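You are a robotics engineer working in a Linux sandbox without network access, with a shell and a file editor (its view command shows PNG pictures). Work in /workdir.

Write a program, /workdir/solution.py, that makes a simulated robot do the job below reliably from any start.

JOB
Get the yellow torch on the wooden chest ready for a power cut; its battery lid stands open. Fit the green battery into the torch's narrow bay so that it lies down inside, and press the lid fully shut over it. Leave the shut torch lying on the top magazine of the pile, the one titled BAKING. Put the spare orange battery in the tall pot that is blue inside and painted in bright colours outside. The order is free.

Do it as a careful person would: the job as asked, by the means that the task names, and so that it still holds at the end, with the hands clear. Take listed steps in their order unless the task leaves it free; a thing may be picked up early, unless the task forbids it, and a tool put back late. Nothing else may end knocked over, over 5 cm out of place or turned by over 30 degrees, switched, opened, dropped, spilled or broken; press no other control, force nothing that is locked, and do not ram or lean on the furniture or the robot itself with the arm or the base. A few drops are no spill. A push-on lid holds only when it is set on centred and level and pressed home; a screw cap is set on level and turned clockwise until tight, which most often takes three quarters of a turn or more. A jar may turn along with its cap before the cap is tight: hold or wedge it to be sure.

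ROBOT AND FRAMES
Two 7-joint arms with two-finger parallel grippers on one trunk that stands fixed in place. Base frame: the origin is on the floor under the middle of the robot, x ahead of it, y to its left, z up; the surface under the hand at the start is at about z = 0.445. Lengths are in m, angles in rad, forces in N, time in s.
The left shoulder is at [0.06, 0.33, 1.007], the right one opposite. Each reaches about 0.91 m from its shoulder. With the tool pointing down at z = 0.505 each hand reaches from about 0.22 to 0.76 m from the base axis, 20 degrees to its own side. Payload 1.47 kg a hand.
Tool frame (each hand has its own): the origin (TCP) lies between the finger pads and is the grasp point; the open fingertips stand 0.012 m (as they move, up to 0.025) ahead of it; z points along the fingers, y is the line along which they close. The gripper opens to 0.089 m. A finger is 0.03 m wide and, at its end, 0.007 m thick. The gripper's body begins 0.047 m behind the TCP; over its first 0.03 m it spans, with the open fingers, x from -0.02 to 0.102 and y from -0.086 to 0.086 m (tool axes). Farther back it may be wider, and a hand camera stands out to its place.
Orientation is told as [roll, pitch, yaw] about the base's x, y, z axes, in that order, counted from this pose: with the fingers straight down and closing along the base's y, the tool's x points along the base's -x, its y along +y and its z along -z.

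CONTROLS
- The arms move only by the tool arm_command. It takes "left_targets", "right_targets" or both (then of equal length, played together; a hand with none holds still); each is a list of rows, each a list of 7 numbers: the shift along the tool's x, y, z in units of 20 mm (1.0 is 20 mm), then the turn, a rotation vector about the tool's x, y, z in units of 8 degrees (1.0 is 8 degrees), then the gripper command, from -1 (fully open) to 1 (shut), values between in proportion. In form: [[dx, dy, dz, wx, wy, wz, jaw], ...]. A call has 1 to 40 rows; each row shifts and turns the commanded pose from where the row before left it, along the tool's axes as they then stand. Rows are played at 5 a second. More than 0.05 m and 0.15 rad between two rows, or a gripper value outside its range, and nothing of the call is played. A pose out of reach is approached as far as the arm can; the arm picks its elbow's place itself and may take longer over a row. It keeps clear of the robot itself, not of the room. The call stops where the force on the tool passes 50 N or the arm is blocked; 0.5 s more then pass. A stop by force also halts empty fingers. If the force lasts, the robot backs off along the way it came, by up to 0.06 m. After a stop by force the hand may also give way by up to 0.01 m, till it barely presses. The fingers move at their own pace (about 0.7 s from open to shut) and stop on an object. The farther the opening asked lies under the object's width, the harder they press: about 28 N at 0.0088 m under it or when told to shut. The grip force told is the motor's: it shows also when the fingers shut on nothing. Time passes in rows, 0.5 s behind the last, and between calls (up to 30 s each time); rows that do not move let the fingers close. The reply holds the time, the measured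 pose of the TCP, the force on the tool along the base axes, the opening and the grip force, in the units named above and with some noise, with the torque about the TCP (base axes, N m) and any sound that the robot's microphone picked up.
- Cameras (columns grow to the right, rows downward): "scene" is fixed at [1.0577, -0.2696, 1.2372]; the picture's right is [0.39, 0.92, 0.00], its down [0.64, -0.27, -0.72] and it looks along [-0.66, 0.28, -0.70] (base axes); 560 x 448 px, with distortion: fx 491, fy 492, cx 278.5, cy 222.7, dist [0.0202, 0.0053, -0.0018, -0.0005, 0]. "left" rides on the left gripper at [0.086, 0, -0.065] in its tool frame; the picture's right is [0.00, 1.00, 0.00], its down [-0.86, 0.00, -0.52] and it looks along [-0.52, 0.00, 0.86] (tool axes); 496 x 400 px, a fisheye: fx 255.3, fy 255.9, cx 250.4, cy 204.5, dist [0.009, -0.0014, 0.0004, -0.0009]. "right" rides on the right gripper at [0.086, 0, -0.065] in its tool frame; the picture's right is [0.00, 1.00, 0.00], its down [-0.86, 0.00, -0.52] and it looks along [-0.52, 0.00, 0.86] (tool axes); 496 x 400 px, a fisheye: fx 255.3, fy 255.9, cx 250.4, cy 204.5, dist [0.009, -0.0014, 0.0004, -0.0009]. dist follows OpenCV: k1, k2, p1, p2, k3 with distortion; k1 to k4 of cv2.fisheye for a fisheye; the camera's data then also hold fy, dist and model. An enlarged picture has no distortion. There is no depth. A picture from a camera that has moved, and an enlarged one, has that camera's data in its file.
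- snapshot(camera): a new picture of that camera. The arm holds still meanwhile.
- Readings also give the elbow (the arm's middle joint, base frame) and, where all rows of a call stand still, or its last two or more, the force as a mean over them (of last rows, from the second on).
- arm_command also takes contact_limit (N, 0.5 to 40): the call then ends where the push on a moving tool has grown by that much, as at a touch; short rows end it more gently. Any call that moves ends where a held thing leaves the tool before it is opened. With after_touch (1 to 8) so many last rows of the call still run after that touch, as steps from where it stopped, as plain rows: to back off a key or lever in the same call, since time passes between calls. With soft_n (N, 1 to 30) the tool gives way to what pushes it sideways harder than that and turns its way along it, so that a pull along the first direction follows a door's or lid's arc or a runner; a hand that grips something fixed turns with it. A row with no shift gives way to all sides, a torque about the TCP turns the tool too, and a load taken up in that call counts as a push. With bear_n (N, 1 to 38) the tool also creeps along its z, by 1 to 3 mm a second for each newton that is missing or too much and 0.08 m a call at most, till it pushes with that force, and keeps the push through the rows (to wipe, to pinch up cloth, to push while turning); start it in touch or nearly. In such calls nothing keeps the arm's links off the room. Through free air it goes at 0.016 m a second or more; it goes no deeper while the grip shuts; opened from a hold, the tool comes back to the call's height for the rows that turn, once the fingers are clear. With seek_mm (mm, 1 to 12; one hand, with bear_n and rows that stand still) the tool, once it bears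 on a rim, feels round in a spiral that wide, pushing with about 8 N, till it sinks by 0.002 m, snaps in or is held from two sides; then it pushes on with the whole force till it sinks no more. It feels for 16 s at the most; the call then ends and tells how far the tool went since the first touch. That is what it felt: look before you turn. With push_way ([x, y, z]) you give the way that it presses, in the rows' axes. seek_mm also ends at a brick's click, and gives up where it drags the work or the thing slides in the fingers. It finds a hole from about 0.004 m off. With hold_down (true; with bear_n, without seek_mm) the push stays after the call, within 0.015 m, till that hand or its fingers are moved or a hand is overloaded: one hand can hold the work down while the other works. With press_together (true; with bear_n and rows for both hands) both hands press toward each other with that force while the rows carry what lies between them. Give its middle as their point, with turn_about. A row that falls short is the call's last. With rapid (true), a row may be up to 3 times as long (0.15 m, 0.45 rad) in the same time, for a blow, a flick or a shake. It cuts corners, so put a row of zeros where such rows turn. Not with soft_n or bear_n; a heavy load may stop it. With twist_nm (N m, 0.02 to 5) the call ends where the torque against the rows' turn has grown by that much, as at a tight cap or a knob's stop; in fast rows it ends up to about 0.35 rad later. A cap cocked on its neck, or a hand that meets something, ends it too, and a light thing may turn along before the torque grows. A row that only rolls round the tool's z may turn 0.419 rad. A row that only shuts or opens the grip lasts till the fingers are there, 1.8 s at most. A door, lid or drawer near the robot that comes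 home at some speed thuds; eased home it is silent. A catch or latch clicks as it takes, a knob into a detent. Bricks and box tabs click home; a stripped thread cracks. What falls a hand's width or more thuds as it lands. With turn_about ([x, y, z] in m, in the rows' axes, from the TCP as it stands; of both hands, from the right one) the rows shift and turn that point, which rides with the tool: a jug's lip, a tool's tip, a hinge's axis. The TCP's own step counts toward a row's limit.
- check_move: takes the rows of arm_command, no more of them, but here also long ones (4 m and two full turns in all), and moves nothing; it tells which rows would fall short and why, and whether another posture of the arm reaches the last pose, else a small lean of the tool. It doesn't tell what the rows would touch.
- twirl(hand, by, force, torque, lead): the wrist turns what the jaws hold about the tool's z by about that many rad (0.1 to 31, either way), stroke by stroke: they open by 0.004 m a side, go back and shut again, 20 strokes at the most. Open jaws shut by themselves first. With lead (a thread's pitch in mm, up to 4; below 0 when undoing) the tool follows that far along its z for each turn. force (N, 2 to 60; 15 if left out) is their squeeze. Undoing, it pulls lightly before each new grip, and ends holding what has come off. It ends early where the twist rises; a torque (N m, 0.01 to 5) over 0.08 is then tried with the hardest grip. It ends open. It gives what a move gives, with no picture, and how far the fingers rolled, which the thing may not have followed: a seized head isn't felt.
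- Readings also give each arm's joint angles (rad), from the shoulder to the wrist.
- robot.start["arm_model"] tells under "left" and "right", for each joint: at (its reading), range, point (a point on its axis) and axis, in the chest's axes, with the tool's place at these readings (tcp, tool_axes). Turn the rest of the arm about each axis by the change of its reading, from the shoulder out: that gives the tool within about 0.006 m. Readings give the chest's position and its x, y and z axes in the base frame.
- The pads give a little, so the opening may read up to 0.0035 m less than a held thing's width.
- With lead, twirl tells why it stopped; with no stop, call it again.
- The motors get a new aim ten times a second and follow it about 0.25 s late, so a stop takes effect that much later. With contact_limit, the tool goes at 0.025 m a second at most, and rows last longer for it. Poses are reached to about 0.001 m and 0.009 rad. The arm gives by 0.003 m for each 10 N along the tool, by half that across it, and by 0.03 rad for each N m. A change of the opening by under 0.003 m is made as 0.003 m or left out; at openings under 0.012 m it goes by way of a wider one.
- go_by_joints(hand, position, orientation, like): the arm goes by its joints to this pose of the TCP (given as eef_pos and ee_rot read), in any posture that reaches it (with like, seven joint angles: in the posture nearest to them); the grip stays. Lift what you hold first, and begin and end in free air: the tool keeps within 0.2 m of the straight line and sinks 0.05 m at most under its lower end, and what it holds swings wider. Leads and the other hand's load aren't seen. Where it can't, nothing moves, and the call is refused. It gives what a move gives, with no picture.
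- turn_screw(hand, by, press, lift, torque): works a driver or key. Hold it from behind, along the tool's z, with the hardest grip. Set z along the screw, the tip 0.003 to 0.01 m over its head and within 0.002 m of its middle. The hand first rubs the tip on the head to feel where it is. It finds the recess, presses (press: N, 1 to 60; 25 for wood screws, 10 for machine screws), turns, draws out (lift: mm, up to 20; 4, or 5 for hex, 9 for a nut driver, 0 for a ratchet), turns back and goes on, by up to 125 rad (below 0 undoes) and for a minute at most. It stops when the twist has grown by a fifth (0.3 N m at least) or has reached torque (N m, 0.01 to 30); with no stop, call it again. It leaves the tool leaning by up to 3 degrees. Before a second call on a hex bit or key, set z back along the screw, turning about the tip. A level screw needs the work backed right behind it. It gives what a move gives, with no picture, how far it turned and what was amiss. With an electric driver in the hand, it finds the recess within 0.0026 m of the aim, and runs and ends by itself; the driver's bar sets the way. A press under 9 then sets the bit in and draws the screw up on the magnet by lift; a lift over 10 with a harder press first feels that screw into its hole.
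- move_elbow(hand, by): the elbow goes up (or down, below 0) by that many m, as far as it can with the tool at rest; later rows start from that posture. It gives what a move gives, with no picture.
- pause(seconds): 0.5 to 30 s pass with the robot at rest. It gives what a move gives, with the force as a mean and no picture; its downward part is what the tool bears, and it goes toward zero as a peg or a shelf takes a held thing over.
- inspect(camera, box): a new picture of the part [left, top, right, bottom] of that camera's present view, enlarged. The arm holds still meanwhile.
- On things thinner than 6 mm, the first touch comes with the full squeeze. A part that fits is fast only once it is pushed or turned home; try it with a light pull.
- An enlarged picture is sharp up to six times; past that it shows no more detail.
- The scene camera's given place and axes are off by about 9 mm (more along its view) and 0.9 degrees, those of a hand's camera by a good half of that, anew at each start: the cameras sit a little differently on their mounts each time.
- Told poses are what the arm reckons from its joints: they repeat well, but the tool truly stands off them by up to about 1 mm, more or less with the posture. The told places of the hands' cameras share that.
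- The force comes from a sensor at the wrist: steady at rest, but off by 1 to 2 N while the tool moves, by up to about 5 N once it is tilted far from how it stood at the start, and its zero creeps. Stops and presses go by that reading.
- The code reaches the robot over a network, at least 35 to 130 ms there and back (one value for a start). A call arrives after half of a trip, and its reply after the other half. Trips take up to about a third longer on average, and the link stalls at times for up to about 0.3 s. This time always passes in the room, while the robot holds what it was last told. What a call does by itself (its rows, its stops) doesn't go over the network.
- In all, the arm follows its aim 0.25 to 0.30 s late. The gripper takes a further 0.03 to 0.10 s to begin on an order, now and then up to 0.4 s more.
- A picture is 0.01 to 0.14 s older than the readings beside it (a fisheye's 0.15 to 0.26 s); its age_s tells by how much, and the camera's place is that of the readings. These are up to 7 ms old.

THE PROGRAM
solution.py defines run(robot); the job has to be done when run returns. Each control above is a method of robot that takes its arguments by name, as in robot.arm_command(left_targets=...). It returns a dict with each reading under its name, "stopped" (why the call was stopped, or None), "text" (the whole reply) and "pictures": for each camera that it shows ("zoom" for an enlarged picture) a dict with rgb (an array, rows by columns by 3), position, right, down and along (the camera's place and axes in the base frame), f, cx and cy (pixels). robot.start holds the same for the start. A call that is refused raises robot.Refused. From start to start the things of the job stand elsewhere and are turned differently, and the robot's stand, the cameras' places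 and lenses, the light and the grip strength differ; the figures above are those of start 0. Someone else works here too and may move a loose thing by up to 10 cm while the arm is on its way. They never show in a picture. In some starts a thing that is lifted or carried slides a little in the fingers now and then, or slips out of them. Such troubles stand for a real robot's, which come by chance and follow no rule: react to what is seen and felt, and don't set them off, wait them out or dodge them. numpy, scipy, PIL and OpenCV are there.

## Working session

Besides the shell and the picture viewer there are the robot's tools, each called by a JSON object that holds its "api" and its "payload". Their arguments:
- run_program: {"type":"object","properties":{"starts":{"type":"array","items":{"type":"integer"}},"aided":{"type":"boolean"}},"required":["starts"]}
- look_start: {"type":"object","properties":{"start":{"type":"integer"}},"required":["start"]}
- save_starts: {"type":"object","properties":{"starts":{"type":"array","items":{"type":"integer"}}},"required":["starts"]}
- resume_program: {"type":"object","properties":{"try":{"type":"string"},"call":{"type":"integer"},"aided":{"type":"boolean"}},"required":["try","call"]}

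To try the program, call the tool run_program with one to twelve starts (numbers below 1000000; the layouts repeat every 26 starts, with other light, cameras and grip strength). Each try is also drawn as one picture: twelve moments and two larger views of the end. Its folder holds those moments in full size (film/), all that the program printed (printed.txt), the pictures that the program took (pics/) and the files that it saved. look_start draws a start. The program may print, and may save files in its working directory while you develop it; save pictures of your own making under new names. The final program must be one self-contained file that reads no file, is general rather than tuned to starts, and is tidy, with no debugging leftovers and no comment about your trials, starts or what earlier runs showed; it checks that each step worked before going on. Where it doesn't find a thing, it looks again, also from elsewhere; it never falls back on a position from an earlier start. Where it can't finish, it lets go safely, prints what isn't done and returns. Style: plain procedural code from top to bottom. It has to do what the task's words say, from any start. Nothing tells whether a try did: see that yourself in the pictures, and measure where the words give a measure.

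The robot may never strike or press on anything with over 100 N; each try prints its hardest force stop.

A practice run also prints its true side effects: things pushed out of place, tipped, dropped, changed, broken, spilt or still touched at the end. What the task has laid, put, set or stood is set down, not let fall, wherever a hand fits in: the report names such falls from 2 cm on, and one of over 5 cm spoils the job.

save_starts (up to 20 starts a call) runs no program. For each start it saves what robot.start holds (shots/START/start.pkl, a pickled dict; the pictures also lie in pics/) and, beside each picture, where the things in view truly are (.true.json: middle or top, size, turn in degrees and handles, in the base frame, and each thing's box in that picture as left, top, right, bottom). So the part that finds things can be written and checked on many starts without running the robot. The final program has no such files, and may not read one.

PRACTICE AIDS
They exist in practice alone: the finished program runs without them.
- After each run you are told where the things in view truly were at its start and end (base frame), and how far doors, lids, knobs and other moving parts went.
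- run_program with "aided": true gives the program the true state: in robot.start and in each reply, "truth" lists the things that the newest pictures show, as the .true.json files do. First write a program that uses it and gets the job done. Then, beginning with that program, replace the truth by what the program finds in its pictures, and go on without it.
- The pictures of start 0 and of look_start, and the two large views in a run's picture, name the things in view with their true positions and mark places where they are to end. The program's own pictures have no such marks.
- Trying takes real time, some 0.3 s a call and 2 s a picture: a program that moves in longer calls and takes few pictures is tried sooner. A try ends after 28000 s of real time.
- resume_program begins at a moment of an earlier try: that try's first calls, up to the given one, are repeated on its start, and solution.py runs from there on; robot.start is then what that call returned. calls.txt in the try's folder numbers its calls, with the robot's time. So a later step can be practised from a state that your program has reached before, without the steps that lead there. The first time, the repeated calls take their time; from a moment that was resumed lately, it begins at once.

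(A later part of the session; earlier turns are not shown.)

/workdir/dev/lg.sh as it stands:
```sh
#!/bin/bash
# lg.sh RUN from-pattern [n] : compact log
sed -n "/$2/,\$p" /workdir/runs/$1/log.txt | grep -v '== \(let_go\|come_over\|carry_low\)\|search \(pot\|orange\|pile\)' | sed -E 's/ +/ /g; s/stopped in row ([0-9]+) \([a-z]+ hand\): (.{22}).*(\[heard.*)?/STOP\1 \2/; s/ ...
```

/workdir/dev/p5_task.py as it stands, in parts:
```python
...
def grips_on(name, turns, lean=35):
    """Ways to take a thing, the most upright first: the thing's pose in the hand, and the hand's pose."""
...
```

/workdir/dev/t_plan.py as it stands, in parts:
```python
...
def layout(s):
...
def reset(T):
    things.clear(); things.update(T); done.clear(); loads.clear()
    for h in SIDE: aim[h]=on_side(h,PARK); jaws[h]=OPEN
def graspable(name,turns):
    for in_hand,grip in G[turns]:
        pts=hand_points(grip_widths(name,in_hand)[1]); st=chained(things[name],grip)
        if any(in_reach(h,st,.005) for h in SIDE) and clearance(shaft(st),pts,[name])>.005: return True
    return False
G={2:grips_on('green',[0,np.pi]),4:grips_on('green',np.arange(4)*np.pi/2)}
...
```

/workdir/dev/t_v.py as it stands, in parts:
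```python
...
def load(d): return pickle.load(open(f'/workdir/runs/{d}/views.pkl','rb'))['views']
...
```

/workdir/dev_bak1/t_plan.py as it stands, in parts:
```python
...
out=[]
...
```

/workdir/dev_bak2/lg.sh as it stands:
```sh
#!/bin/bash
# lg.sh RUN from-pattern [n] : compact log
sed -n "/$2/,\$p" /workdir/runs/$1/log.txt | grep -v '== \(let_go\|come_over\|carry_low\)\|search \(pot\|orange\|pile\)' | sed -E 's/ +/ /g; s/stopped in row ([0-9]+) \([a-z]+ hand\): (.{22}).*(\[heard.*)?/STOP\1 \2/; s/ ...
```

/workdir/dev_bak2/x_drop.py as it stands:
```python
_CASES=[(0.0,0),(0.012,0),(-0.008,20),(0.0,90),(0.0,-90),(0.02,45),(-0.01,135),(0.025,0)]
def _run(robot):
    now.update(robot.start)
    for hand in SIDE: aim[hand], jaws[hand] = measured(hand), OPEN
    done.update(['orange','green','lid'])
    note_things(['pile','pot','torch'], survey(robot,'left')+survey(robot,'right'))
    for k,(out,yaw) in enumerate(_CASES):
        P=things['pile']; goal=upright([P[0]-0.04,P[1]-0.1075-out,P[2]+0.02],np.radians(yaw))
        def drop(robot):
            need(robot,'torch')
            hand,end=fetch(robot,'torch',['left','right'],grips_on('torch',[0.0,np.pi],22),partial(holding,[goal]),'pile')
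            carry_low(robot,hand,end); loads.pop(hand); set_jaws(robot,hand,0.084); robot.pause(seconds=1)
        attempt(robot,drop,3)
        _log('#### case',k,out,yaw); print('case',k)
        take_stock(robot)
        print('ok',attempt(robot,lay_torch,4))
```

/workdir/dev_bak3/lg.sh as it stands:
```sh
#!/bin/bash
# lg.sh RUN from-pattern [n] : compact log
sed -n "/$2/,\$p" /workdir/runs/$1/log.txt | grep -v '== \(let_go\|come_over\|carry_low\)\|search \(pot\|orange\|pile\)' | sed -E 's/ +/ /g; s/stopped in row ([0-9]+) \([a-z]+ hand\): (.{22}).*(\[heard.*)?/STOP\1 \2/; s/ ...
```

{"api": "run_program", "payload": {"starts": [52,53,56,57,64,80], "aided": true}}

```text
start 52: the program ran to its end; ended at 567 s after 336 calls; force stops 0; side effects: none; picture: runs/025_start52/film.png
truly, at the start (base frame, m): rechargeable battery middle [0.69, -0.061, 0.461], turned -134.0 degrees; battery bay of the torch top [0.489, 0.041, 0.45], turned -114.0 degrees; battery lid of the torch middle [0.534, 0.021, 0.532], turned to 100.0 degrees (shut 0.0, open 100.0); torch middle [0.471, 0.049, 0.473], turned -114.0 degrees; magazine middle [0.519, 0.294, 0.479], turned 91.0 degrees; rechargeable battery middle [0.596, -0.106, 0.461], turned 64.0 degrees; painted pot middle [0.458, -0.235, 0.52], turned 95.0 degrees; torch switch middle [0.436, 0.065, 0.51], turned to -0.0 degrees (shut 0.0, open 50.0); magazine middle [0.519, 0.289, 0.471], turned 98.0 degrees; magazine middle [0.519, 0.287, 0.464], turned 90.0 degrees; magazine middle [0.519, 0.294, 0.456], turned 96.0 degrees; magazine middle [0.519, 0.29, 0.449], turned 94.0 degrees; chest lid middle [0.54, 0.24, 0.428], turned to -0.0 degrees (shut 0.0, open 98.0)
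truly, at the end (base frame, m): rechargeable battery middle [0.739, -0.016, 0.461], turned -136.0 degrees; battery bay of the torch top [0.489, 0.041, 0.45], turned -114.0 degrees; battery lid of the torch middle [0.534, 0.021, 0.532], turned to 100.0 degrees (shut 0.0, open 100.0); torch middle [0.471, 0.049, 0.473], turned -114.0 degrees; magazine middle [0.519, 0.294, 0.479], turned 91.0 degrees; rechargeable battery middle [0.458, -0.234, 0.465], turned 55.0 degrees; painted pot middle [0.459, -0.234, 0.52], turned 95.0 degrees; tv remote channel up key middle [0.452, 0.55, 0.466], slid to -0.0 (shut 0.0, open 0.002); tv remote mute key middle [0.486, 0.55, 0.466], slid to -0.0 (shut 0.0, open 0.002); tv remote power key middle [0.416, 0.55, 0.466], slid to -0.0 (shut 0.0, open 0.002); tv remote middle [0.504, 0.55, 0.455], turned 90.0 degrees; disc player remote stop key middle [0.472, 0.64, 0.466], slid to -0.0 (shut 0.0, open 0.002); disc player remote play key middle [0.436, 0.64, 0.466], slid to -0.0 (shut 0.0, open 0.002); disc player remote eject key middle [0.506, 0.64, 0.466], slid to -0.0 (shut 0.0, open 0.002); disc player remote middle [0.524, 0.64, 0.455], turned 90.0 degrees; magazine middle [0.519, 0.289, 0.471], turned 98.0 degrees
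truly, parts that move: battery lid of the torch turns from 0 (shut) to 100 (open) degrees: 100 at the start, 100 to 100 on the way, 100 at the end; torch switch turns from 0 (shut) to 50 (open) degrees: -0 at the start, -0 to -0 on the way, -0 at the end; chest lid turns from 0 (shut) to 98 (open) degrees: -0 at the start, -0 to -0 on the way, -0 at the end; tv remote channel up key slides from 0 (shut) to 2 (open) mm: -0 at the start, -0 to -0 on the way, -0 at the end; tv remote mute key slides from 0 (shut) to 2 (open) mm: -0 at the start, -0 to -0 on the way, -0 at the end; tv remote power key slides from 0 (shut) to 2 (open) mm: -0 at the start, -0 to -0 on the way, -0 at the end; disc player remote stop key slides from 0 (shut) to 2 (open) mm: -0 at the start, -0 to -0 on the way, -0 at the end; disc player remote play key slides from 0 (shut) to 2 (open) mm: -0 at the start, -0 to -0 on the way, -0 at the end
fit_green: the fingers did not close on the green
fit_green: the fingers had no room to take the green
fit_green: the fingers had no room to take the green
fit_green: the fingers had no room to take the green
fit_green: the fingers had no room to take the green
fit_green: the fingers had no room to take the green
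fit_green: the fingers had no room to take the green
fit_green: the fingers had no room to take the green
fit_green: the fingers had no room to take the green
fit_green: the fingers had no room to take the green
fit_green: the fingers had no room to take the green
fit_green: the fingers had no room to take the green
Not done: the green battery in the bay; the lid shut; the torch on the top magazine

start 53: the program ran to its end; ended at 237 s after 153 calls; force stops 0; side effects: none; picture: runs/025_start53/film.png
truly, at the start (base frame, m): rechargeable battery middle [0.639, -0.116, 0.461], turned 120.0 degrees; battery bay of the torch top [0.489, -0.032, 0.45], turned 95.0 degrees; battery lid of the torch middle [0.44, -0.036, 0.532], turned to 100.0 degrees (shut 0.0, open 100.0); torch middle [0.509, -0.03, 0.473], turned 95.0 degrees; magazine middle [0.435, 0.355, 0.479], turned 91.0 degrees; rechargeable battery middle [0.593, 0.103, 0.461], turned 110.0 degrees; painted pot middle [0.382, -0.243, 0.52], turned 37.0 degrees; torch switch middle [0.548, -0.026, 0.51], turned to -0.0 degrees (shut 0.0, open 50.0); magazine middle [0.435, 0.35, 0.471], turned 98.0 degrees; magazine middle [0.435, 0.348, 0.464], turned 90.0 degrees; chest lid middle [0.49, 0.19, 0.428], turned to -0.0 degrees (shut 0.0, open 98.0); magazine middle [0.435, 0.355, 0.456], turned 96.0 degrees; magazine middle [0.435, 0.351, 0.449], turned 94.0 degrees
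truly, at the end (base frame, m): rechargeable battery middle [0.433, 0.335, 0.503], turned -178.0 degrees; battery bay of the torch top [0.436, 0.335, 0.487], turned -178.0 degrees; battery lid of the torch middle [0.436, 0.337, 0.528], turned to -0.0 degrees (shut 0.0, open 100.0); torch middle [0.435, 0.355, 0.51], turned -178.0 degrees; magazine middle [0.435, 0.355, 0.479], turned 91.0 degrees; painted pot middle [0.382, -0.243, 0.52], turned 36.0 degrees; torch switch middle [0.434, 0.394, 0.548], turned to -0.0 degrees (shut 0.0, open 50.0); tv remote mute key middle [0.402, 0.611, 0.466], slid to -0.0 (shut 0.0, open 0.002); tv remote middle [0.42, 0.611, 0.455], turned 90.0 degrees; tv remote channel up key middle [0.368, 0.611, 0.466], slid to -0.0 (shut 0.0, open 0.002); tv remote power key middle [0.332, 0.611, 0.466], slid to -0.0 (shut 0.0, open 0.002); magazine middle [0.435, 0.35, 0.471], turned 98.0 degrees; magazine middle [0.435, 0.348, 0.464], turned 90.0 degrees; magazine middle [0.435, 0.355, 0.456], turned 96.0 degrees; magazine middle [0.435, 0.351, 0.449], turned 94.0 degrees; chest lid middle [0.49, 0.19, 0.428], turned to -0.0 degrees (shut 0.0, open 98.0)
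truly, parts that move: battery lid of the torch turns from 0 (shut) to 100 (open) degrees: 100 at the start, -0 to 100 on the way, -0 at the end; torch switch turns from 0 (shut) to 50 (open) degrees: -0 at the start, -0 to -0 on the way, -0 at the end; chest lid turns from 0 (shut) to 98 (open) degrees: -0 at the start, -0 to -0 on the way, -0 at the end; tv remote mute key slides from 0 (shut) to 2 (open) mm: -0 at the start, -0 to -0 on the way, -0 at the end; tv remote channel up key slides from 0 (shut) to 2 (open) mm: -0 at the start, -0 to -0 on the way, -0 at the end; tv remote power key slides from 0 (shut) to 2 (open) mm: -0 at the start, -0 to -0 on the way, -0 at the end; chest hasp turns from 0 (shut) to 150 (open) degrees: 0 at the start, 0 to 0 on the way, 0 at the end
The job is done.

start 56: the program ran to its end; ended at 261 s after 186 calls; force stops 0; side effects: none; picture: runs/025_start56/film.png
truly, at the start (base frame, m): rechargeable battery middle [0.582, -0.124, 0.461], turned -91.0 degrees; battery bay of the torch top [0.488, 0.015, 0.45], turned 139.0 degrees; battery lid of the torch middle [0.456, -0.022, 0.532], turned to 100.0 degrees (shut 0.0, open 100.0); torch middle [0.501, 0.03, 0.473], turned 139.0 degrees; magazine middle [0.524, 0.294, 0.479], turned 91.0 degrees; rechargeable battery middle [0.551, -0.204, 0.461], turned -31.0 degrees; painted pot middle [0.304, 0.046, 0.52], turned -88.0 degrees; torch switch middle [0.526, 0.06, 0.51], turned to -0.0 degrees (shut 0.0, open 50.0); magazine middle [0.524, 0.289, 0.471], turned 98.0 degrees; magazine middle [0.524, 0.287, 0.464], turned 90.0 degrees; magazine middle [0.524, 0.294, 0.456], turned 96.0 degrees
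truly, at the end (base frame, m): rechargeable battery middle [0.526, 0.271, 0.503], turned -177.0 degrees; battery bay of the torch top [0.526, 0.271, 0.487], turned -177.0 degrees; battery lid of the torch middle [0.525, 0.272, 0.528], turned to -0.0 degrees (shut 0.0, open 100.0); torch middle [0.525, 0.291, 0.51], turned -177.0 degrees; magazine middle [0.524, 0.294, 0.479], turned 91.0 degrees; painted pot middle [0.304, 0.046, 0.52], turned -88.0 degrees; tv remote channel up key middle [0.457, 0.55, 0.466], slid to -0.0 (shut 0.0, open 0.002); tv remote mute key middle [0.491, 0.55, 0.466], slid to -0.0 (shut 0.0, open 0.002); tv remote power key middle [0.421, 0.55, 0.466], slid to -0.0 (shut 0.0, open 0.002); tv remote middle [0.509, 0.55, 0.455], turned 90.0 degrees; torch switch middle [0.523, 0.329, 0.548], turned to -0.0 degrees (shut 0.0, open 50.0); disc player remote middle [0.529, 0.64, 0.455], turned 90.0 degrees; magazine middle [0.524, 0.289, 0.471], turned 98.0 degrees; magazine middle [0.524, 0.287, 0.464], turned 90.0 degrees; magazine middle [0.524, 0.294, 0.456], turned 96.0 degrees; magazine middle [0.524, 0.29, 0.449], turned 94.0 degrees
truly, parts that move: battery lid of the torch turns from 0 (shut) to 100 (open) degrees: 100 at the start, -0 to 100 on the way, -0 at the end; torch switch turns from 0 (shut) to 50 (open) degrees: -0 at the start, -0 to -0 on the way, -0 at the end; chest lid turns from 0 (shut) to 98 (open) degrees: -0 at the start, -0 to -0 on the way, -0 at the end; tv remote channel up key slides from 0 (shut) to 2 (open) mm: -0 at the start, -0 to -0 on the way, -0 at the end; tv remote mute key slides from 0 (shut) to 2 (open) mm: -0 at the start, -0 to -0 on the way, -0 at the end; tv remote power key slides from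 0 (shut) to 2 (open) mm: -0 at the start, -0 to -0 on the way, -0 at the end; disc player remote eject key slides from 0 (shut) to 2 (open) mm: -0 at the start, -0 to -0 on the way, -0 at the end; disc player remote stop key slides from 0 (shut) to 2 (open) mm: -0 at the start, -0 to -0 on the way, -0 at the end
fit_green: the fingers did not close on the green
The job is done.

start 57: the program ran to its end; ended at 234 s after 152 calls; force stops 0; side effects: none; picture: runs/025_start57/film.png
truly, at the start (base frame, m): rechargeable battery middle [0.673, -0.308, 0.461], turned -60.0 degrees; battery bay of the torch top [0.534, -0.086, 0.45], turned -74.0 degrees; battery lid of the torch middle [0.581, -0.073, 0.532], turned to 100.0 degrees (shut 0.0, open 100.0); torch middle [0.514, -0.091, 0.473], turned -74.0 degrees; magazine middle [0.545, 0.194, 0.479], turned 91.0 degrees; rechargeable battery middle [0.516, -0.243, 0.461], turned 115.0 degrees; painted pot middle [0.313, -0.183, 0.52], turned 150.0 degrees; magazine middle [0.545, 0.189, 0.471], turned 98.0 degrees; torch switch middle [0.477, -0.102, 0.51], turned to -0.0 degrees (shut 0.0, open 50.0); magazine middle [0.545, 0.187, 0.464], turned 90.0 degrees; magazine middle [0.545, 0.194, 0.456], turned 96.0 degrees
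truly, at the end (base frame, m): rechargeable battery middle [0.546, 0.209, 0.503], turned 3.0 degrees; battery bay of the torch top [0.547, 0.209, 0.487], turned 3.0 degrees; battery lid of the torch middle [0.548, 0.208, 0.528], turned to -0.0 degrees (shut 0.0, open 100.0); torch middle [0.548, 0.189, 0.51], turned 3.0 degrees; magazine middle [0.545, 0.194, 0.479], turned 91.0 degrees; painted pot middle [0.313, -0.183, 0.52], turned 151.0 degrees; disc player remote play key middle [0.462, 0.54, 0.466], slid to -0.0 (shut 0.0, open 0.002); disc player remote stop key middle [0.498, 0.54, 0.466], slid to -0.0 (shut 0.0, open 0.002); disc player remote eject key middle [0.532, 0.54, 0.466], slid to -0.0 (shut 0.0, open 0.002); tv remote power key middle [0.442, 0.45, 0.466], slid to -0.0 (shut 0.0, open 0.002); tv remote channel up key middle [0.478, 0.45, 0.466], slid to -0.0 (shut 0.0, open 0.002); tv remote mute key middle [0.512, 0.45, 0.466], slid to -0.0 (shut 0.0, open 0.002); disc player remote middle [0.55, 0.54, 0.455], turned 90.0 degrees; tv remote middle [0.53, 0.45, 0.455], turned 90.0 degrees; torch switch middle [0.551, 0.15, 0.548], turned to -0.0 degrees (shut 0.0, open 50.0); magazine middle [0.545, 0.189, 0.471], turned 98.0 degrees
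truly, parts that move: battery lid of the torch turns from 0 (shut) to 100 (open) degrees: 100 at the start, -0 to 100 on the way, -0 at the end; torch switch turns from 0 (shut) to 50 (open) degrees: -0 at the start, -0 to -0 on the way, -0 at the end; chest lid turns from 0 (shut) to 98 (open) degrees: -0 at the start, -0 to -0 on the way, -0 at the end; tv remote channel up key slides from 0 (shut) to 2 (open) mm: -0 at the start, -0 to -0 on the way, -0 at the end; tv remote mute key slides from 0 (shut) to 2 (open) mm: -0 at the start, -0 to -0 on the way, -0 at the end; tv remote power key slides from 0 (shut) to 2 (open) mm: -0 at the start, -0 to -0 on the way, -0 at the end; disc player remote stop key slides from 0 (shut) to 2 (open) mm: -0 at the start, -0 to -0 on the way, -0 at the end; disc player remote eject key slides from 0 (shut) to 2 (open) mm: -0 at the start, -0 to -0 on the way, -0 at the end
The job is done.

start 64: the program ran to its end; ended at 269 s after 183 calls; force stops 0; side effects: none; picture: runs/025_start64/film.png
truly, at the start (base frame, m): rechargeable battery middle [0.642, -0.12, 0.461], turned 137.0 degrees; battery bay of the torch top [0.531, 0.075, 0.45], turned 9.0 degrees; battery lid of the torch middle [0.523, 0.123, 0.532], turned to 100.0 degrees (shut 0.0, open 100.0); torch middle [0.534, 0.055, 0.473], turned 9.0 degrees; magazine middle [0.485, 0.358, 0.479], turned 91.0 degrees; rechargeable battery middle [0.47, -0.209, 0.461], turned -130.0 degrees; painted pot middle [0.38, -0.023, 0.52], turned -139.0 degrees; torch switch middle [0.54, 0.017, 0.51], turned to -0.0 degrees (shut 0.0, open 50.0); magazine middle [0.485, 0.353, 0.471], turned 98.0 degrees; magazine middle [0.485, 0.351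, 0.464], turned 90.0 degrees; magazine middle [0.485, 0.358, 0.456], turned 96.0 degrees; magazine middle [0.485, 0.354, 0.449], turned 94.0 degrees
truly, at the end (base frame, m): rechargeable battery middle [0.487, 0.376, 0.504], turned 3.0 degrees; battery bay of the torch top [0.484, 0.376, 0.487], turned 3.0 degrees; battery lid of the torch middle [0.484, 0.375, 0.528], turned to -0.0 degrees (shut 0.0, open 100.0); torch middle [0.485, 0.356, 0.51], turned 3.0 degrees; magazine middle [0.485, 0.358, 0.479], turned 91.0 degrees; painted pot middle [0.379, -0.023, 0.52], turned -140.0 degrees; tv remote mute key middle [0.452, 0.614, 0.466], slid to -0.0 (shut 0.0, open 0.002); tv remote channel up key middle [0.418, 0.614, 0.466], slid to -0.0 (shut 0.0, open 0.002); torch switch middle [0.487, 0.317, 0.548], turned to -0.0 degrees (shut 0.0, open 50.0); tv remote middle [0.47, 0.614, 0.455], turned 90.0 degrees; tv remote power key middle [0.382, 0.614, 0.466], slid to -0.0 (shut 0.0, open 0.002); magazine middle [0.485, 0.353, 0.471], turned 98.0 degrees; disc player remote eject key middle [0.472, 0.704, 0.466], slid to -0.0 (shut 0.0, open 0.002); disc player remote stop key middle [0.438, 0.704, 0.466], slid to -0.0 (shut 0.0, open 0.002); disc player remote play key middle [0.402, 0.704, 0.466], slid to -0.0 (shut 0.0, open 0.002); magazine middle [0.485, 0.351, 0.464], turned 90.0 degrees
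truly, parts that move: battery lid of the torch turns from 0 (shut) to 100 (open) degrees: 100 at the start, -0 to 100 on the way, -0 at the end; torch switch turns from 0 (shut) to 50 (open) degrees: -0 at the start, -0 to -0 on the way, -0 at the end; chest lid turns from 0 (shut) to 98 (open) degrees: -0 at the start, -0 to -0 on the way, -0 at the end; tv remote mute key slides from 0 (shut) to 2 (open) mm: -0 at the start, -0 to -0 on the way, -0 at the end; tv remote channel up key slides from 0 (shut) to 2 (open) mm: -0 at the start, -0 to -0 on the way, -0 at the end; disc player remote eject key slides from 0 (shut) to 2 (open) mm: -0 at the start, -0 to -0 on the way, -0 at the end; tv remote power key slides from 0 (shut) to 2 (open) mm: -0 at the start, -0 to -0 on the way, -0 at the end; disc player remote stop key slides from 0 (shut) to 2 (open) mm: -0 at the start, -0 to -0 on the way, -0 at the end
fit_green: the green is not where it was
The job is done.

start 80: the program ran to its end; ended at 381 s after 273 calls; force stops 0; side effects: none; picture: runs/025_start80/film.png
truly, at the start (base frame, m): rechargeable battery middle [0.616, -0.262, 0.461], turned 138.0 degrees; battery bay of the torch top [0.292, -0.071, 0.45], turned 132.0 degrees; battery lid of the torch middle [0.256, -0.104, 0.532], turned to 100.0 degrees (shut 0.0, open 100.0); torch middle [0.307, -0.058, 0.473], turned 132.0 degrees; magazine middle [0.435, 0.198, 0.479], turned 91.0 degrees; rechargeable battery middle [0.523, -0.157, 0.461], turned -97.0 degrees; painted pot middle [0.349, -0.289, 0.52], turned -77.0 degrees; magazine middle [0.435, 0.193, 0.471], turned 98.0 degrees; magazine middle [0.435, 0.191, 0.464], turned 90.0 degrees; torch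 switch middle [0.336, -0.032, 0.51], turned to -0.0 degrees (shut 0.0, open 50.0); magazine middle [0.435, 0.198, 0.456], turned 96.0 degrees; magazine middle [0.435, 0.194, 0.449], turned 94.0 degrees; chest lid middle [0.49, 0.19, 0.428], turned to -0.0 degrees (shut 0.0, open 98.0)
truly, at the end (base frame, m): rechargeable battery middle [0.435, 0.174, 0.503], turned -177.0 degrees; battery bay of the torch top [0.435, 0.174, 0.487], turned -177.0 degrees; battery lid of the torch middle [0.435, 0.175, 0.528], turned to -0.0 degrees (shut 0.0, open 100.0); torch middle [0.434, 0.194, 0.51], turned -177.0 degrees; magazine middle [0.435, 0.198, 0.479], turned 91.0 degrees; painted pot middle [0.349, -0.289, 0.52], turned -77.0 degrees; tv remote mute key middle [0.402, 0.454, 0.466], slid to -0.0 (shut 0.0, open 0.002); tv remote middle [0.42, 0.454, 0.455], turned 90.0 degrees; tv remote channel up key middle [0.368, 0.454, 0.466], slid to -0.0 (shut 0.0, open 0.002); tv remote power key middle [0.332, 0.454, 0.466], slid to -0.0 (shut 0.0, open 0.002); torch switch middle [0.432, 0.233, 0.548], turned to -0.0 degrees (shut 0.0, open 50.0); magazine middle [0.435, 0.193, 0.471], turned 98.0 degrees; magazine middle [0.435, 0.198, 0.456], turned 96.0 degrees; magazine middle [0.435, 0.191, 0.464], turned 90.0 degrees; magazine middle [0.435, 0.194, 0.449], turned 94.0 degrees; chest lid middle [0.49, 0.19, 0.428], turned to -0.0 degrees (shut 0.0, open 98.0)
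truly, parts that move: battery lid of the torch turns from 0 (shut) to 100 (open) degrees: 100 at the start, -0 to 100 on the way, -0 at the end; torch switch turns from 0 (shut) to 50 (open) degrees: -0 at the start, -0 to -0 on the way, -0 at the end; chest lid turns from 0 (shut) to 98 (open) degrees: -0 at the start, -0 to -0 on the way, -0 at the end; tv remote mute key slides from 0 (shut) to 2 (open) mm: -0 at the start, -0 to -0 on the way, -0 at the end; tv remote channel up key slides from 0 (shut) to 2 (open) mm: -0 at the start, -0 to -0 on the way, -0 at the end; tv remote power key slides from 0 (shut) to 2 (open) mm: -0 at the start, -0 to -0 on the way, -0 at the end; disc player remote eject key slides from 0 (shut) to 2 (open) mm: -0 at the start, -0 to -0 on the way, -0 at the end; disc player remote stop key slides from 0 (shut) to 2 (open) mm: -0 at the start, -0 to -0 on the way, -0 at the end
fit_green: the green slipped out of the fingers
fit_green: the green battery has shifted in the fingers
The job is done.
```

```bash
cd /workdir; dev/lg.sh 025_start52 '== fit_green' 75 | grep -v 'r n[0-9]* \[[45][0-9.]* -*[0-9.]* 7[0-9]' | cut -c1-150; grep -n 'green slipped' -B6 runs/025_start80/log.txt | cut -c1-150 | head -12
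```

```text
 88.0 == fit_green
 94.4 #63 r n27 [501.1 34.1 658.9 | -26.0 -0.1 0.2] F [0.0 0.0 0.0] w 0.0888 q(2,62,44,96,-57,47,-81) 
 95.6 #65 truth r[0.69 -0.061 0.461]/-134.0/0 lid 100.0 t[0.471 0.049 0.473]/-114.0/0 r[0.458 -0.234 0.465]/55.0/72
 95.6 search green 1 0.78 [688.5 -62.4 460.7 | 310.8 0.0 0.0] err(-0.1 -2.1 -0.3 | -5.2) tilt 0 0.1s
 95.6 search torch 1 0.94 [470.0 50.5 445.0 | 334.7 0.0 0.0] err(-1.5 0.9 0.0 | -1.3) tilt 0 0.1s
 95.6 == green_on_torch right
 95.6 fit light 1.00 1.00 [471.5 50.5 445.3 | -24.5 0.0 0.0] change [1.4 0.8 0.3 | 0.8 0.0 0.0] err(-0.1 1.6 0.3 | -0.5) tilt 0
 95.6 == set_in_bay
 95.6 plan green ('right' '[0.0 -2.7 15.2 | -0.0 10.0 0.0]' 'end' '[489.7 42.2 513.0 | -24.5 0.0 0.0]') 0.0s
 95.6 == pick_up right green
 98.8 #69 r n8 [682.3 -65.0 659.4 | -47.6 10.1 0.1] F [-0.2 0.1 -0.1] w 0.0888 q(-6,72,41,76,-53,42,-84) 
 100.0 #71 truth r[0.69 -0.061 0.461]/-134.0/0 lid 100.0 t[0.471 0.049 0.473]/-114.0/0 r[0.458 -0.234 0.465]/55.0/72
 100.0 search green 1 0.96 [690.5 -59.0 460.7 | 317.8 0.0 0.0] err(-1.0 1.8 -0.3 | 1.8) tilt 0 0.1s
 102.5 #72 r n4 [688.4 -59.9 535.8 | -42.1 10.0 -0.1] F [0.0 0.0 -0.1] w 0.0496 q(1,91,38,55,-53,39,-96) 
 103.7 #74 truth r[0.69 -0.061 0.461]/-134.0/0 lid 100.0 t[0.471 0.049 0.473]/-114.0/0 r[0.458 -0.234 0.465]/55.0/72
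 103.7 search green 1 0.92 [689.8 -59.2 460.7 | 313.1 0.0 0.0] err(-1.3 1.1 -0.3 | -2.9) tilt 0 0.1s
 103.7 fit pale 1.00 1.00 [691.0 -58.7 460.6 | -44.3 0.0 0.0] change [0.4 1.2 -0.1 | 2.6 0.0 0.0] err(-0.9 2.4 -0.4 | -0.3) tilt 0
 105.1 #76 r n1 [688.2 -59.4 521.1 | -44.2 10.0 -0.0] F [-0.3 0.1 -0.1] w 0.0496 q(3,94,37,51,-52,38,-95) 
 105.1 == grasp right green
 108.3 #77 r n12 [688.4 -60.0 475.7 | -44.1 10.0 -0.0] F [0.0 0.1 0.1] w 0.0496 q(9,106,39,34,-49,40,-102) 
 109.7 #78 r n1 [688.3 -59.9 475.7 | -44.1 10.0 -0.0] F [0.0 0.2 0.0] w 0.0 q(9,106,39,34,-49,40,-102) 
 109.7 !! grasp the fingers did not close on the green
 109.7 !! pick_up the fingers did not close on the green
 109.7 !! set_in_bay the fingers did not close on the green
 109.7 !! fit_green the fingers did not close on the green
 109.7 == take_stock
 109.7 == park_hands
 111.0 #79 r n1 [688.3 -59.9 475.7 | -44.1 10.0 -0.0] F [-0.1 0.1 0.0] w 0.0496 q(9,106,39,34,-49,40,-102) 
 112.5 #80 r n4 [687.9 -60.5 514.8 | -44.1 10.0 -0.1] F [-0.3 0.1 -0.5] w 0.0496 q(3,95,36,50,-52,38,-95) 
 114.0 #81 r n4 [687.4 -59.8 658.2 | -44.1 9.9 -0.0] F [-0.2 0.1 -0.6] w 0.0496 q(-5,73,41,73,-52,43,-89) 
 115.0 #82 r n2 [687.4 -60.2 720.0 | -44.1 9.9 -0.1] F [-0.3 -0.1 -0.8] w 0.0496 q(-8,66,45,76,-51,48,-89) 
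 117.3 #83 joints r [459.7 -529.6 720.0 | -178.0 0.2 0.1] q(-48,26,19,133,-21,24,-13) None
 125.1 #87 truth r[0.739 -0.016 0.461]/-136.0/72 lid 100.0 t[0.471 0.049 0.473]/-114.0/0 r[0.458 -0.234 0.465]/55.0/72
 130.0 #91 truth r[0.739 -0.016 0.461]/-136.0/72 lid 100.0 t[0.471 0.049 0.473]/-114.0/0 r[0.458 -0.234 0.465]/55.0/72
 135.1 #95 truth r[0.739 -0.016 0.461]/-136.0/72 lid 100.0 t[0.471 0.049 0.473]/-114.0/0 r[0.458 -0.234 0.465]/55.0/72
 139.6 #99 truth r[0.739 -0.016 0.461]/-136.0/72 lid 100.0 t[0.471 0.049 0.473]/-114.0/0 r[0.458 -0.234 0.465]/55.0/72
 139.6 search torch 4 0.88 [471.1 49.7 445.0 | 335.2 0.0 0.0] err(-0.2 0.7 0.0 | -0.8) tilt 0 0.2s
 139.6 search green 4 0.88 [733.9 -19.2 460.7 | 312.7 0.0 0.0] err(-1.3 -5.9 -0.3 | -1.3) tilt 72 0.2s
 139.6 == fit_green
 148.0 #101 r n35 [502.7 35.8 659.8 | -24.4 -0.1 0.1] F [-0.1 0.1 -0.1] w 0.0888 q(3,62,43,96,-56,47,-83) 
 149.2 #103 truth r[0.739 -0.016 0.461]/-136.0/72 lid 100.0 t[0.471 0.049 0.473]/-114.0/0 r[0.458 -0.234 0.465]/55.0/72
 149.2 search green 1 0.66 [725.7 -9.7 460.7 | 119.1 0.0 0.0] err(-13.8 -5.2 -0.3 | 165.1) tilt 72 0.1s
 149.2 search torch 1 0.94 [468.6 50.6 445.0 | 334.7 0.0 0.0] err(-2.8 0.5 0.0 | -1.3) tilt 0 0.1s
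 149.2 == green_on_torch right
 149.2 fit light 1.00 1.00 [471.7 50.4 445.0 | -24.6 0.0 0.0] change [2.9 1.1 0.0 | 0.8 0.0 0.0] err(0.1 1.5 0.0 | -0.6) tilt 0
 149.2 == set_in_bay
 149.2 plan green None 0.2s
 149.2 == relay green
 149.2 plan green None 0.7s
 149.2 plan green None 0.7s
 149.2 plan green None 0.7s
 149.2 plan green None 0.7s
 149.2 plan green None 0.7s
 149.2 == push_clear green
 149.2 !! relay the fingers had no room to take the green
 149.2 !! set_in_bay the fingers had no room to take the green
 149.2 !! fit_green the fingers had no room to take the green
 149.2 == take_stock
 149.2 == park_hands
 158.7 #106 joints r [459.9 -530.5 720.2 | -177.8 -0.1 -0.1] q(-53,27,24,132,-25,25,-11) None
 165.3 #110 truth r[0.739 -0.016 0.461]/-136.0/72 lid 100.0 t[0.471 0.049 0.473]/-114.0/0 r[0.458 -0.234 0.465]/55.0/72
 170.2 #114 truth r[0.739 -0.016 0.461]/-136.0/72 lid 100.0 t[0.471 0.049 0.473]/-114.0/0 r[0.458 -0.234 0.465]/55.0/72
 175.5 #118 truth r[0.739 -0.016 0.461]/-136.0/72 lid 100.0 t[0.471 0.049 0.473]/-114.0/0 r[0.458 -0.234 0.465]/55.0/72
 180.1 #122 truth r[0.739 -0.016 0.461]/-136.0/72 lid 100.0 t[0.471 0.049 0.473]/-114.0/0 r[0.458 -0.234 0.465]/55.0/72
 180.1 search torch 4 0.88 [470.5 49.5 445.0 | 335.2 0.0 0.0] err(-0.6 0.3 0.0 | -0.8) tilt 0 0.3s
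 180.1 search green 4 0.85 [734.1 -19.2 460.7 | 314.5 0.0 0.0] err(-1.1 -5.7 -0.3 | 0.5) tilt 72 0.2s
101- 133.2 == grasp right green
102- 136.2    #96 r n12 [616.3 -263.0 474.7 | -131.9 0.1 0.1] F [-0.7, 0.6, -0.6] w 0.0499 q(-14,82,22,80,-50,28,-12) 
103- 137.2    #97 r n1 [616.1 -262.9 474.6 | -131.9 0.1 0.1] F [-0.7, 0.6, -0.4] w 0.0329 q(-14,82,21,80,-50,28,-12) 
104- 138.6    #98 r n4 [615.5 -263.6 499.4 | -131.9 0.0 0.1] F [-0.3, 0.3, -1.4] w 0.0329 q(-15,78,22,84,-50,29,-11) 
105- 138.6 == carry_low right
106- 140.8    #100 r n20 [585.0 -217.9 502.0 | -136.0 0.2 0.3] F [-1.0, 1.3, -0.9] w 0.0 q(-9,74,19,91,-51,24,1) stopped in row 6 (right hand): the he
107: 142.3 !! carry_low the green slipped out of the fingers
108: 142.3 !! set_in_bay the green slipped out of the fingers
109: 142.3 !! fit_green the green slipped out of the fingers
```

```bash
cd /workdir && python - <<'EOF'
import pickle,numpy as np,json
s=pickle.load(open('shots/0/start.pkl','rb'))
m=s['arm_model']['right']
for k,v in m.items(): print(k,v)
EOF
cat dev/t_plan.py | head -40
```

```text
at [-0.73356, 0.58887, 1.11195, 2.05094, -0.6716, 0.92607, -2.3932]
range [[-3.05433, 3.05433], [-2.02458, 2.05949], [-3.05433, 3.05433], [-0.05236, 3.15905], [-3.05433, 3.05433], [-1.65806, 3.10669], [-3.05433, 3.05433]]
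point [[0.06, -0.33, 0.0], [0.06, -0.33, 0.0], [0.1809, -0.4389, 0.2437], [0.2268, -0.4169, 0.2307], [0.4866, -0.2413, 0.0728], [0.4866, -0.2413, 0.0728], [0.5421, -0.1896, -0.0243]]
axis [[0.0, 0.0, 1.0], [0.6695, 0.7428, 0.0], [0.4126, -0.3718, 0.8316], [-0.2573, 0.8282, 0.4979], [0.5845, 0.5437, -0.6023], [-0.6803, 0.733, 0.0015], [-0.0023, 0.0, -1.0]]
slides [False, False, False, False, False, False, False]
tcp [0.5417, -0.1896, -0.1741]
tool_axes [[-1.0, 0.0002, 0.0023], [0.0002, 1.0, 0.0], [-0.0023, 0.0, -1.0]]
import sys,json,time
exec(''.join(open(f'/workdir/dev/{f}.py').read() for f in ('p0_head','p1_cam','p2_find','p3_room','p4_look','p5_task')))
def f(p): return '[' + ' '.join('%.0f' % (v * 1000) for v in p[:3]) + '|' + ' '.join('%.0f' % np.degrees(v) for v in p[3:]) + ']'
can_follow=lambda *a: True
make_way=lambda *a: None
def layout(s):
    th={}
    for c in ['scene','left','right']:
        for t in json.load(open(f'/workdir/shots/{s}/pics/000_{c}.true.json'))['things']: th[(t['name'],tuple(t.get('centre',t.get('top'))))]=t
    T={}
    b=['green','orange']
    for t in th.values():
        n={'magazine':'pile','painted pot':'pot','torch':'torch'}.get(t['name'])
        if t['name']=='rechargeable battery': n=b.pop()
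        if n=='pile' and t['centre'][2]<.478: continue
        if n: T[n]=upright([*t['centre'][:2],REST[n]],np.radians(t['yaw']+90))
    return T
def reset(T):
    things.clear(); things.update(T); done.clear(); loads.clear()
    for h in SIDE: aim[h]=on_side(h,PARK); jaws[h]=OPEN
def graspable(name,turns):
    for in_hand,grip in G[turns]:
        pts=hand_points(grip_widths(name,in_hand)[1]); st=chained(things[name],grip)
        if any(in_reach(h,st,.005) for h in SIDE) and clearance(shaft(st),pts,[name])>.005: return True
    return False
G={2:grips_on('green',[0,np.pi]),4:grips_on('green',np.arange(4)*np.pi/2)}
def crowded(rng,s,other,gap):
    T=layout(s); T.pop('orange'); reset(T); body=points_in(boxes_of('green'))*[1,1,.5]
    while True:
        p=upright([*(T[other][:2]+rng.uniform(-.2,.2,2)),REST['green']],rng.uniform(0,6.3))
        c=clearance([p],body,['green'])
        if 0.0005<c<gap and clearance([p],body,['green',other])>c and p[0]>.25: things['green']=p; return p
if __name__=='__main__':
  rng=np.random.default_rng(0); print(len(G[2]),len(G[4]))
  for other in ('torch','pot','pile'):
    for gap in (.005,.03):
        t=time.time(); r=[]
        for i in range(39):
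            crowded(rng,i%13,other,gap); r.append(graspable('green',4))
        print(other,gap,np.mean(r).round(2),'%.0fs'%(time.time()-t))
```

```bash
cd /workdir && cat > dev/t_moves.py <<'EOF'
import re,glob,numpy as np
for f in sorted(glob.glob('runs/*/log.txt')):
    prev=None; out=[]; held=False
    for l in open(f):
        if ' w 0.03' in l or ' w 0.05' in l[:0] or ' w 0.02' in l: held=True
        if ' truth ' in l:
            cur=[(m[0],np.array(eval(m[1]))) for m in re.findall(r'([rtp])(\[[^\]]*\])/',l)]
            if prev and not held:
                for k,p in cur:
                    c=[q for kk,q in prev if kk==k]
                    gone=[q for q in c if all(np.linalg.norm(q-pp)>.002 for kk,pp in cur if kk==k)]
                    if gone and min(np.linalg.norm(p-q) for q in c)>.03 and abs(p[2]-gone[0][2])<.003 and np.linalg.norm(p-gone[0])<.11:
                        d=min(np.hypot(p[0]-.06,abs(p[1])-.33),9); out.append(f'{k}{gone[0][:2]}->{p[:2]} {np.linalg.norm(p-gone[0]):.3f} sh {d:.3f} t={l.split()[0]}')
            prev=cur; held=False
    if out: print(f.split('/')[1],out)
EOF
python dev/t_moves.py
cat > dev/t_far.py <<'EOF'
exec(open('/workdir/dev/t_plan.py').read().split("if __name__")[0])
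rng=np.random.default_rng(0)
GT=grips_on('torch',[0,np.pi],22)
G['t']=GT
for name in ('green','torch'):
    ds=[];ok=[]
    for s in range(13):
        T=layout(s)
        for k in (('green','orange') if name=='green' else ('torch',)):
            for i in range(40):
                a=rng.uniform(0,6.283); p=T[k].copy(); p[:2]+=rng.uniform(.05,.10)*np.array([np.cos(a),np.sin(a)])
                d=np.hypot(p[0]-.06,abs(p[1])-.33); ds.append(d)
                if d>.66:
                    reset({name:p}); ok.append(graspable(name,4 if name=='green' else 't'))
                else: ok.append(True)
    ds=np.array(ds); ok=np.array(ok)
    print(name,'fail',1-ok.mean())
    for lo in np.arange(.66,.80,.01):
        m=(ds>lo)&(ds<=lo+.01)
        if m.any(): print('  %.2f share %.3f ok %.2f'%(lo,m.mean(),ok[m].mean()))
EOF
python dev/t_far.py
```

```text
016_start7 ['r[0.559 0.023]->[0.572 0.076] 0.055 sh 0.572 t=220.6']
017_start28 ['t[ 0.309 -0.055]->[ 0.342 -0.104] 0.059 sh 0.361 t=301.6']
017_start34 ['t[ 0.704 -0.106]->[ 0.656 -0.152] 0.066 sh 0.622 t=63.2']
017_start36 ['t[ 0.571 -0.088]->[ 0.625 -0.123] 0.064 sh 0.602 t=292.4']
019_start36 ['r[ 0.561 -0.203]->[ 0.604 -0.259] 0.071 sh 0.549 t=301.1']
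021_start36 ['t[ 0.545 -0.077]->[ 0.509 -0.01 ] 0.076 sh 0.551 t=731.9', 'r[0.527 0.002]->[0.575 0.003] 0.048 sh 0.610 t=806.8', 't[ 0.509 -0.01 ]->[ 0.564 -0.015] 0.055 sh 0.594 t=806.8', 'r[ 0.527 -0.008]->[ 0.456 -0.04 ] 0.078 sh 0.491 t=1132.7', 't[ 0.506 -0.012]->[ 0.436 -0.047] 0.078 sh 0.471 t=1132.7']
024_start58 ['r[ 0.512 -0.102]->[ 0.53  -0.168] 0.068 sh 0.497 t=76.4']
025_start52 ['r[ 0.69  -0.061]->[ 0.739 -0.016] 0.067 sh 0.748 t=125.1']
025_start56 ['r[ 0.582 -0.124]->[ 0.501 -0.178] 0.097 sh 0.466 t=118.6']
025_start64 ['r[ 0.642 -0.12 ]->[ 0.58 -0.06] 0.086 sh 0.586 t=113.0']
green fail 0.027884615384615397
  0.66 share 0.029 ok 1.00
  0.67 share 0.013 ok 1.00
  0.68 share 0.023 ok 1.00
  0.69 share 0.013 ok 1.00
  0.70 share 0.018 ok 1.00
  0.71 share 0.020 ok 1.00
  0.72 share 0.008 ok 1.00
  0.73 share 0.007 ok 0.14
  0.74 share 0.008 ok 0.00
  0.75 share 0.007 ok 0.00
  0.76 share 0.003 ok 0.00
  0.77 share 0.004 ok 0.00
  0.78 share 0.001 ok 0.00
torch fail 0.02115384615384619
  0.66 share 0.002 ok 1.00
  0.67 share 0.010 ok 1.00
  0.68 share 0.002 ok 1.00
  0.69 share 0.010 ok 1.00
  0.70 share 0.002 ok 1.00
  0.71 share 0.002 ok 1.00
  0.72 share 0.006 ok 0.00
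  0.73 share 0.002 ok 0.00
  0.74 share 0.004 ok 0.00
  0.75 share 0.006 ok 0.00
  0.77 share 0.004 ok 0.00
```

```bash
cd /workdir && ls dev; cat dev/x_drop.py | head -40; sed -n 95,104p runs/025_start52/calls.txt; cat runs/025_start52/calls.txt | head -3
```

```text
build.py
collect.py
g.py
lg.sh
lib0.py
m1.png
m2.png
montage.py
mp.py
p0_head.py
p1_cam.py
p2_find.py
p3_room.py
p4_look.py
p5_task.py
sub.py
t_b.py
t_c.py
t_cal.py
t_cal2.py
t_e.py
t_far.py
t_find.py
t_moves.py
t_ov.py
t_plan.py
t_push.py
t_push2.py
t_push3.py
t_q.py
t_r.py
t_s.py
t_v.py
t_x.py
t_y.py
t_z.py
truth.py
wrap.py
x_drop.py
x_lift.py
x_lift2.py
x_off.py
x_park.py
_CASES=[(0.005,90),(0.02,-90),(0.04,90),(0.05,-90)]
def _run(robot):
    now.update(robot.start)
    for hand in SIDE: aim[hand], jaws[hand] = measured(hand), OPEN
    done.update(['orange','green','lid'])
    note_things(['pile','pot','torch'], survey(robot,'left')+survey(robot,'right'))
    for k,(out,yaw) in enumerate(_CASES):
        P=things['pile']; goal=upright([P[0]-0.04,P[1]-0.1075-out,P[2]+0.02],np.radians(yaw))
        def drop(robot):
            need(robot,'torch')
            hand,end=fetch(robot,'torch',['left','right'],grips_on('torch',[0.0,np.pi],22),partial(holding,[goal]),'pile')
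            carry_low(robot,hand,end); loads.pop(hand); set_jaws(robot,hand,0.084); robot.pause(seconds=1)
        attempt(robot,drop,3)
        _log('#### case',k,out,yaw); print('case',k)
        take_stock(robot)
        if not attempt(robot,lay_torch,4): break
95 135.2 s snapshot
96 135.3 s check_move
97 138.4 s arm_command
98 139.6 s pause
99 139.7 s snapshot
100 140.3 s check_move
101 148.0 s arm_command
102 149.2 s pause
103 149.3 s snapshot
104 149.6 s inspect
1 3.3 s go_by_joints
2 3.4 s check_move
3 5.3 s arm_command
```

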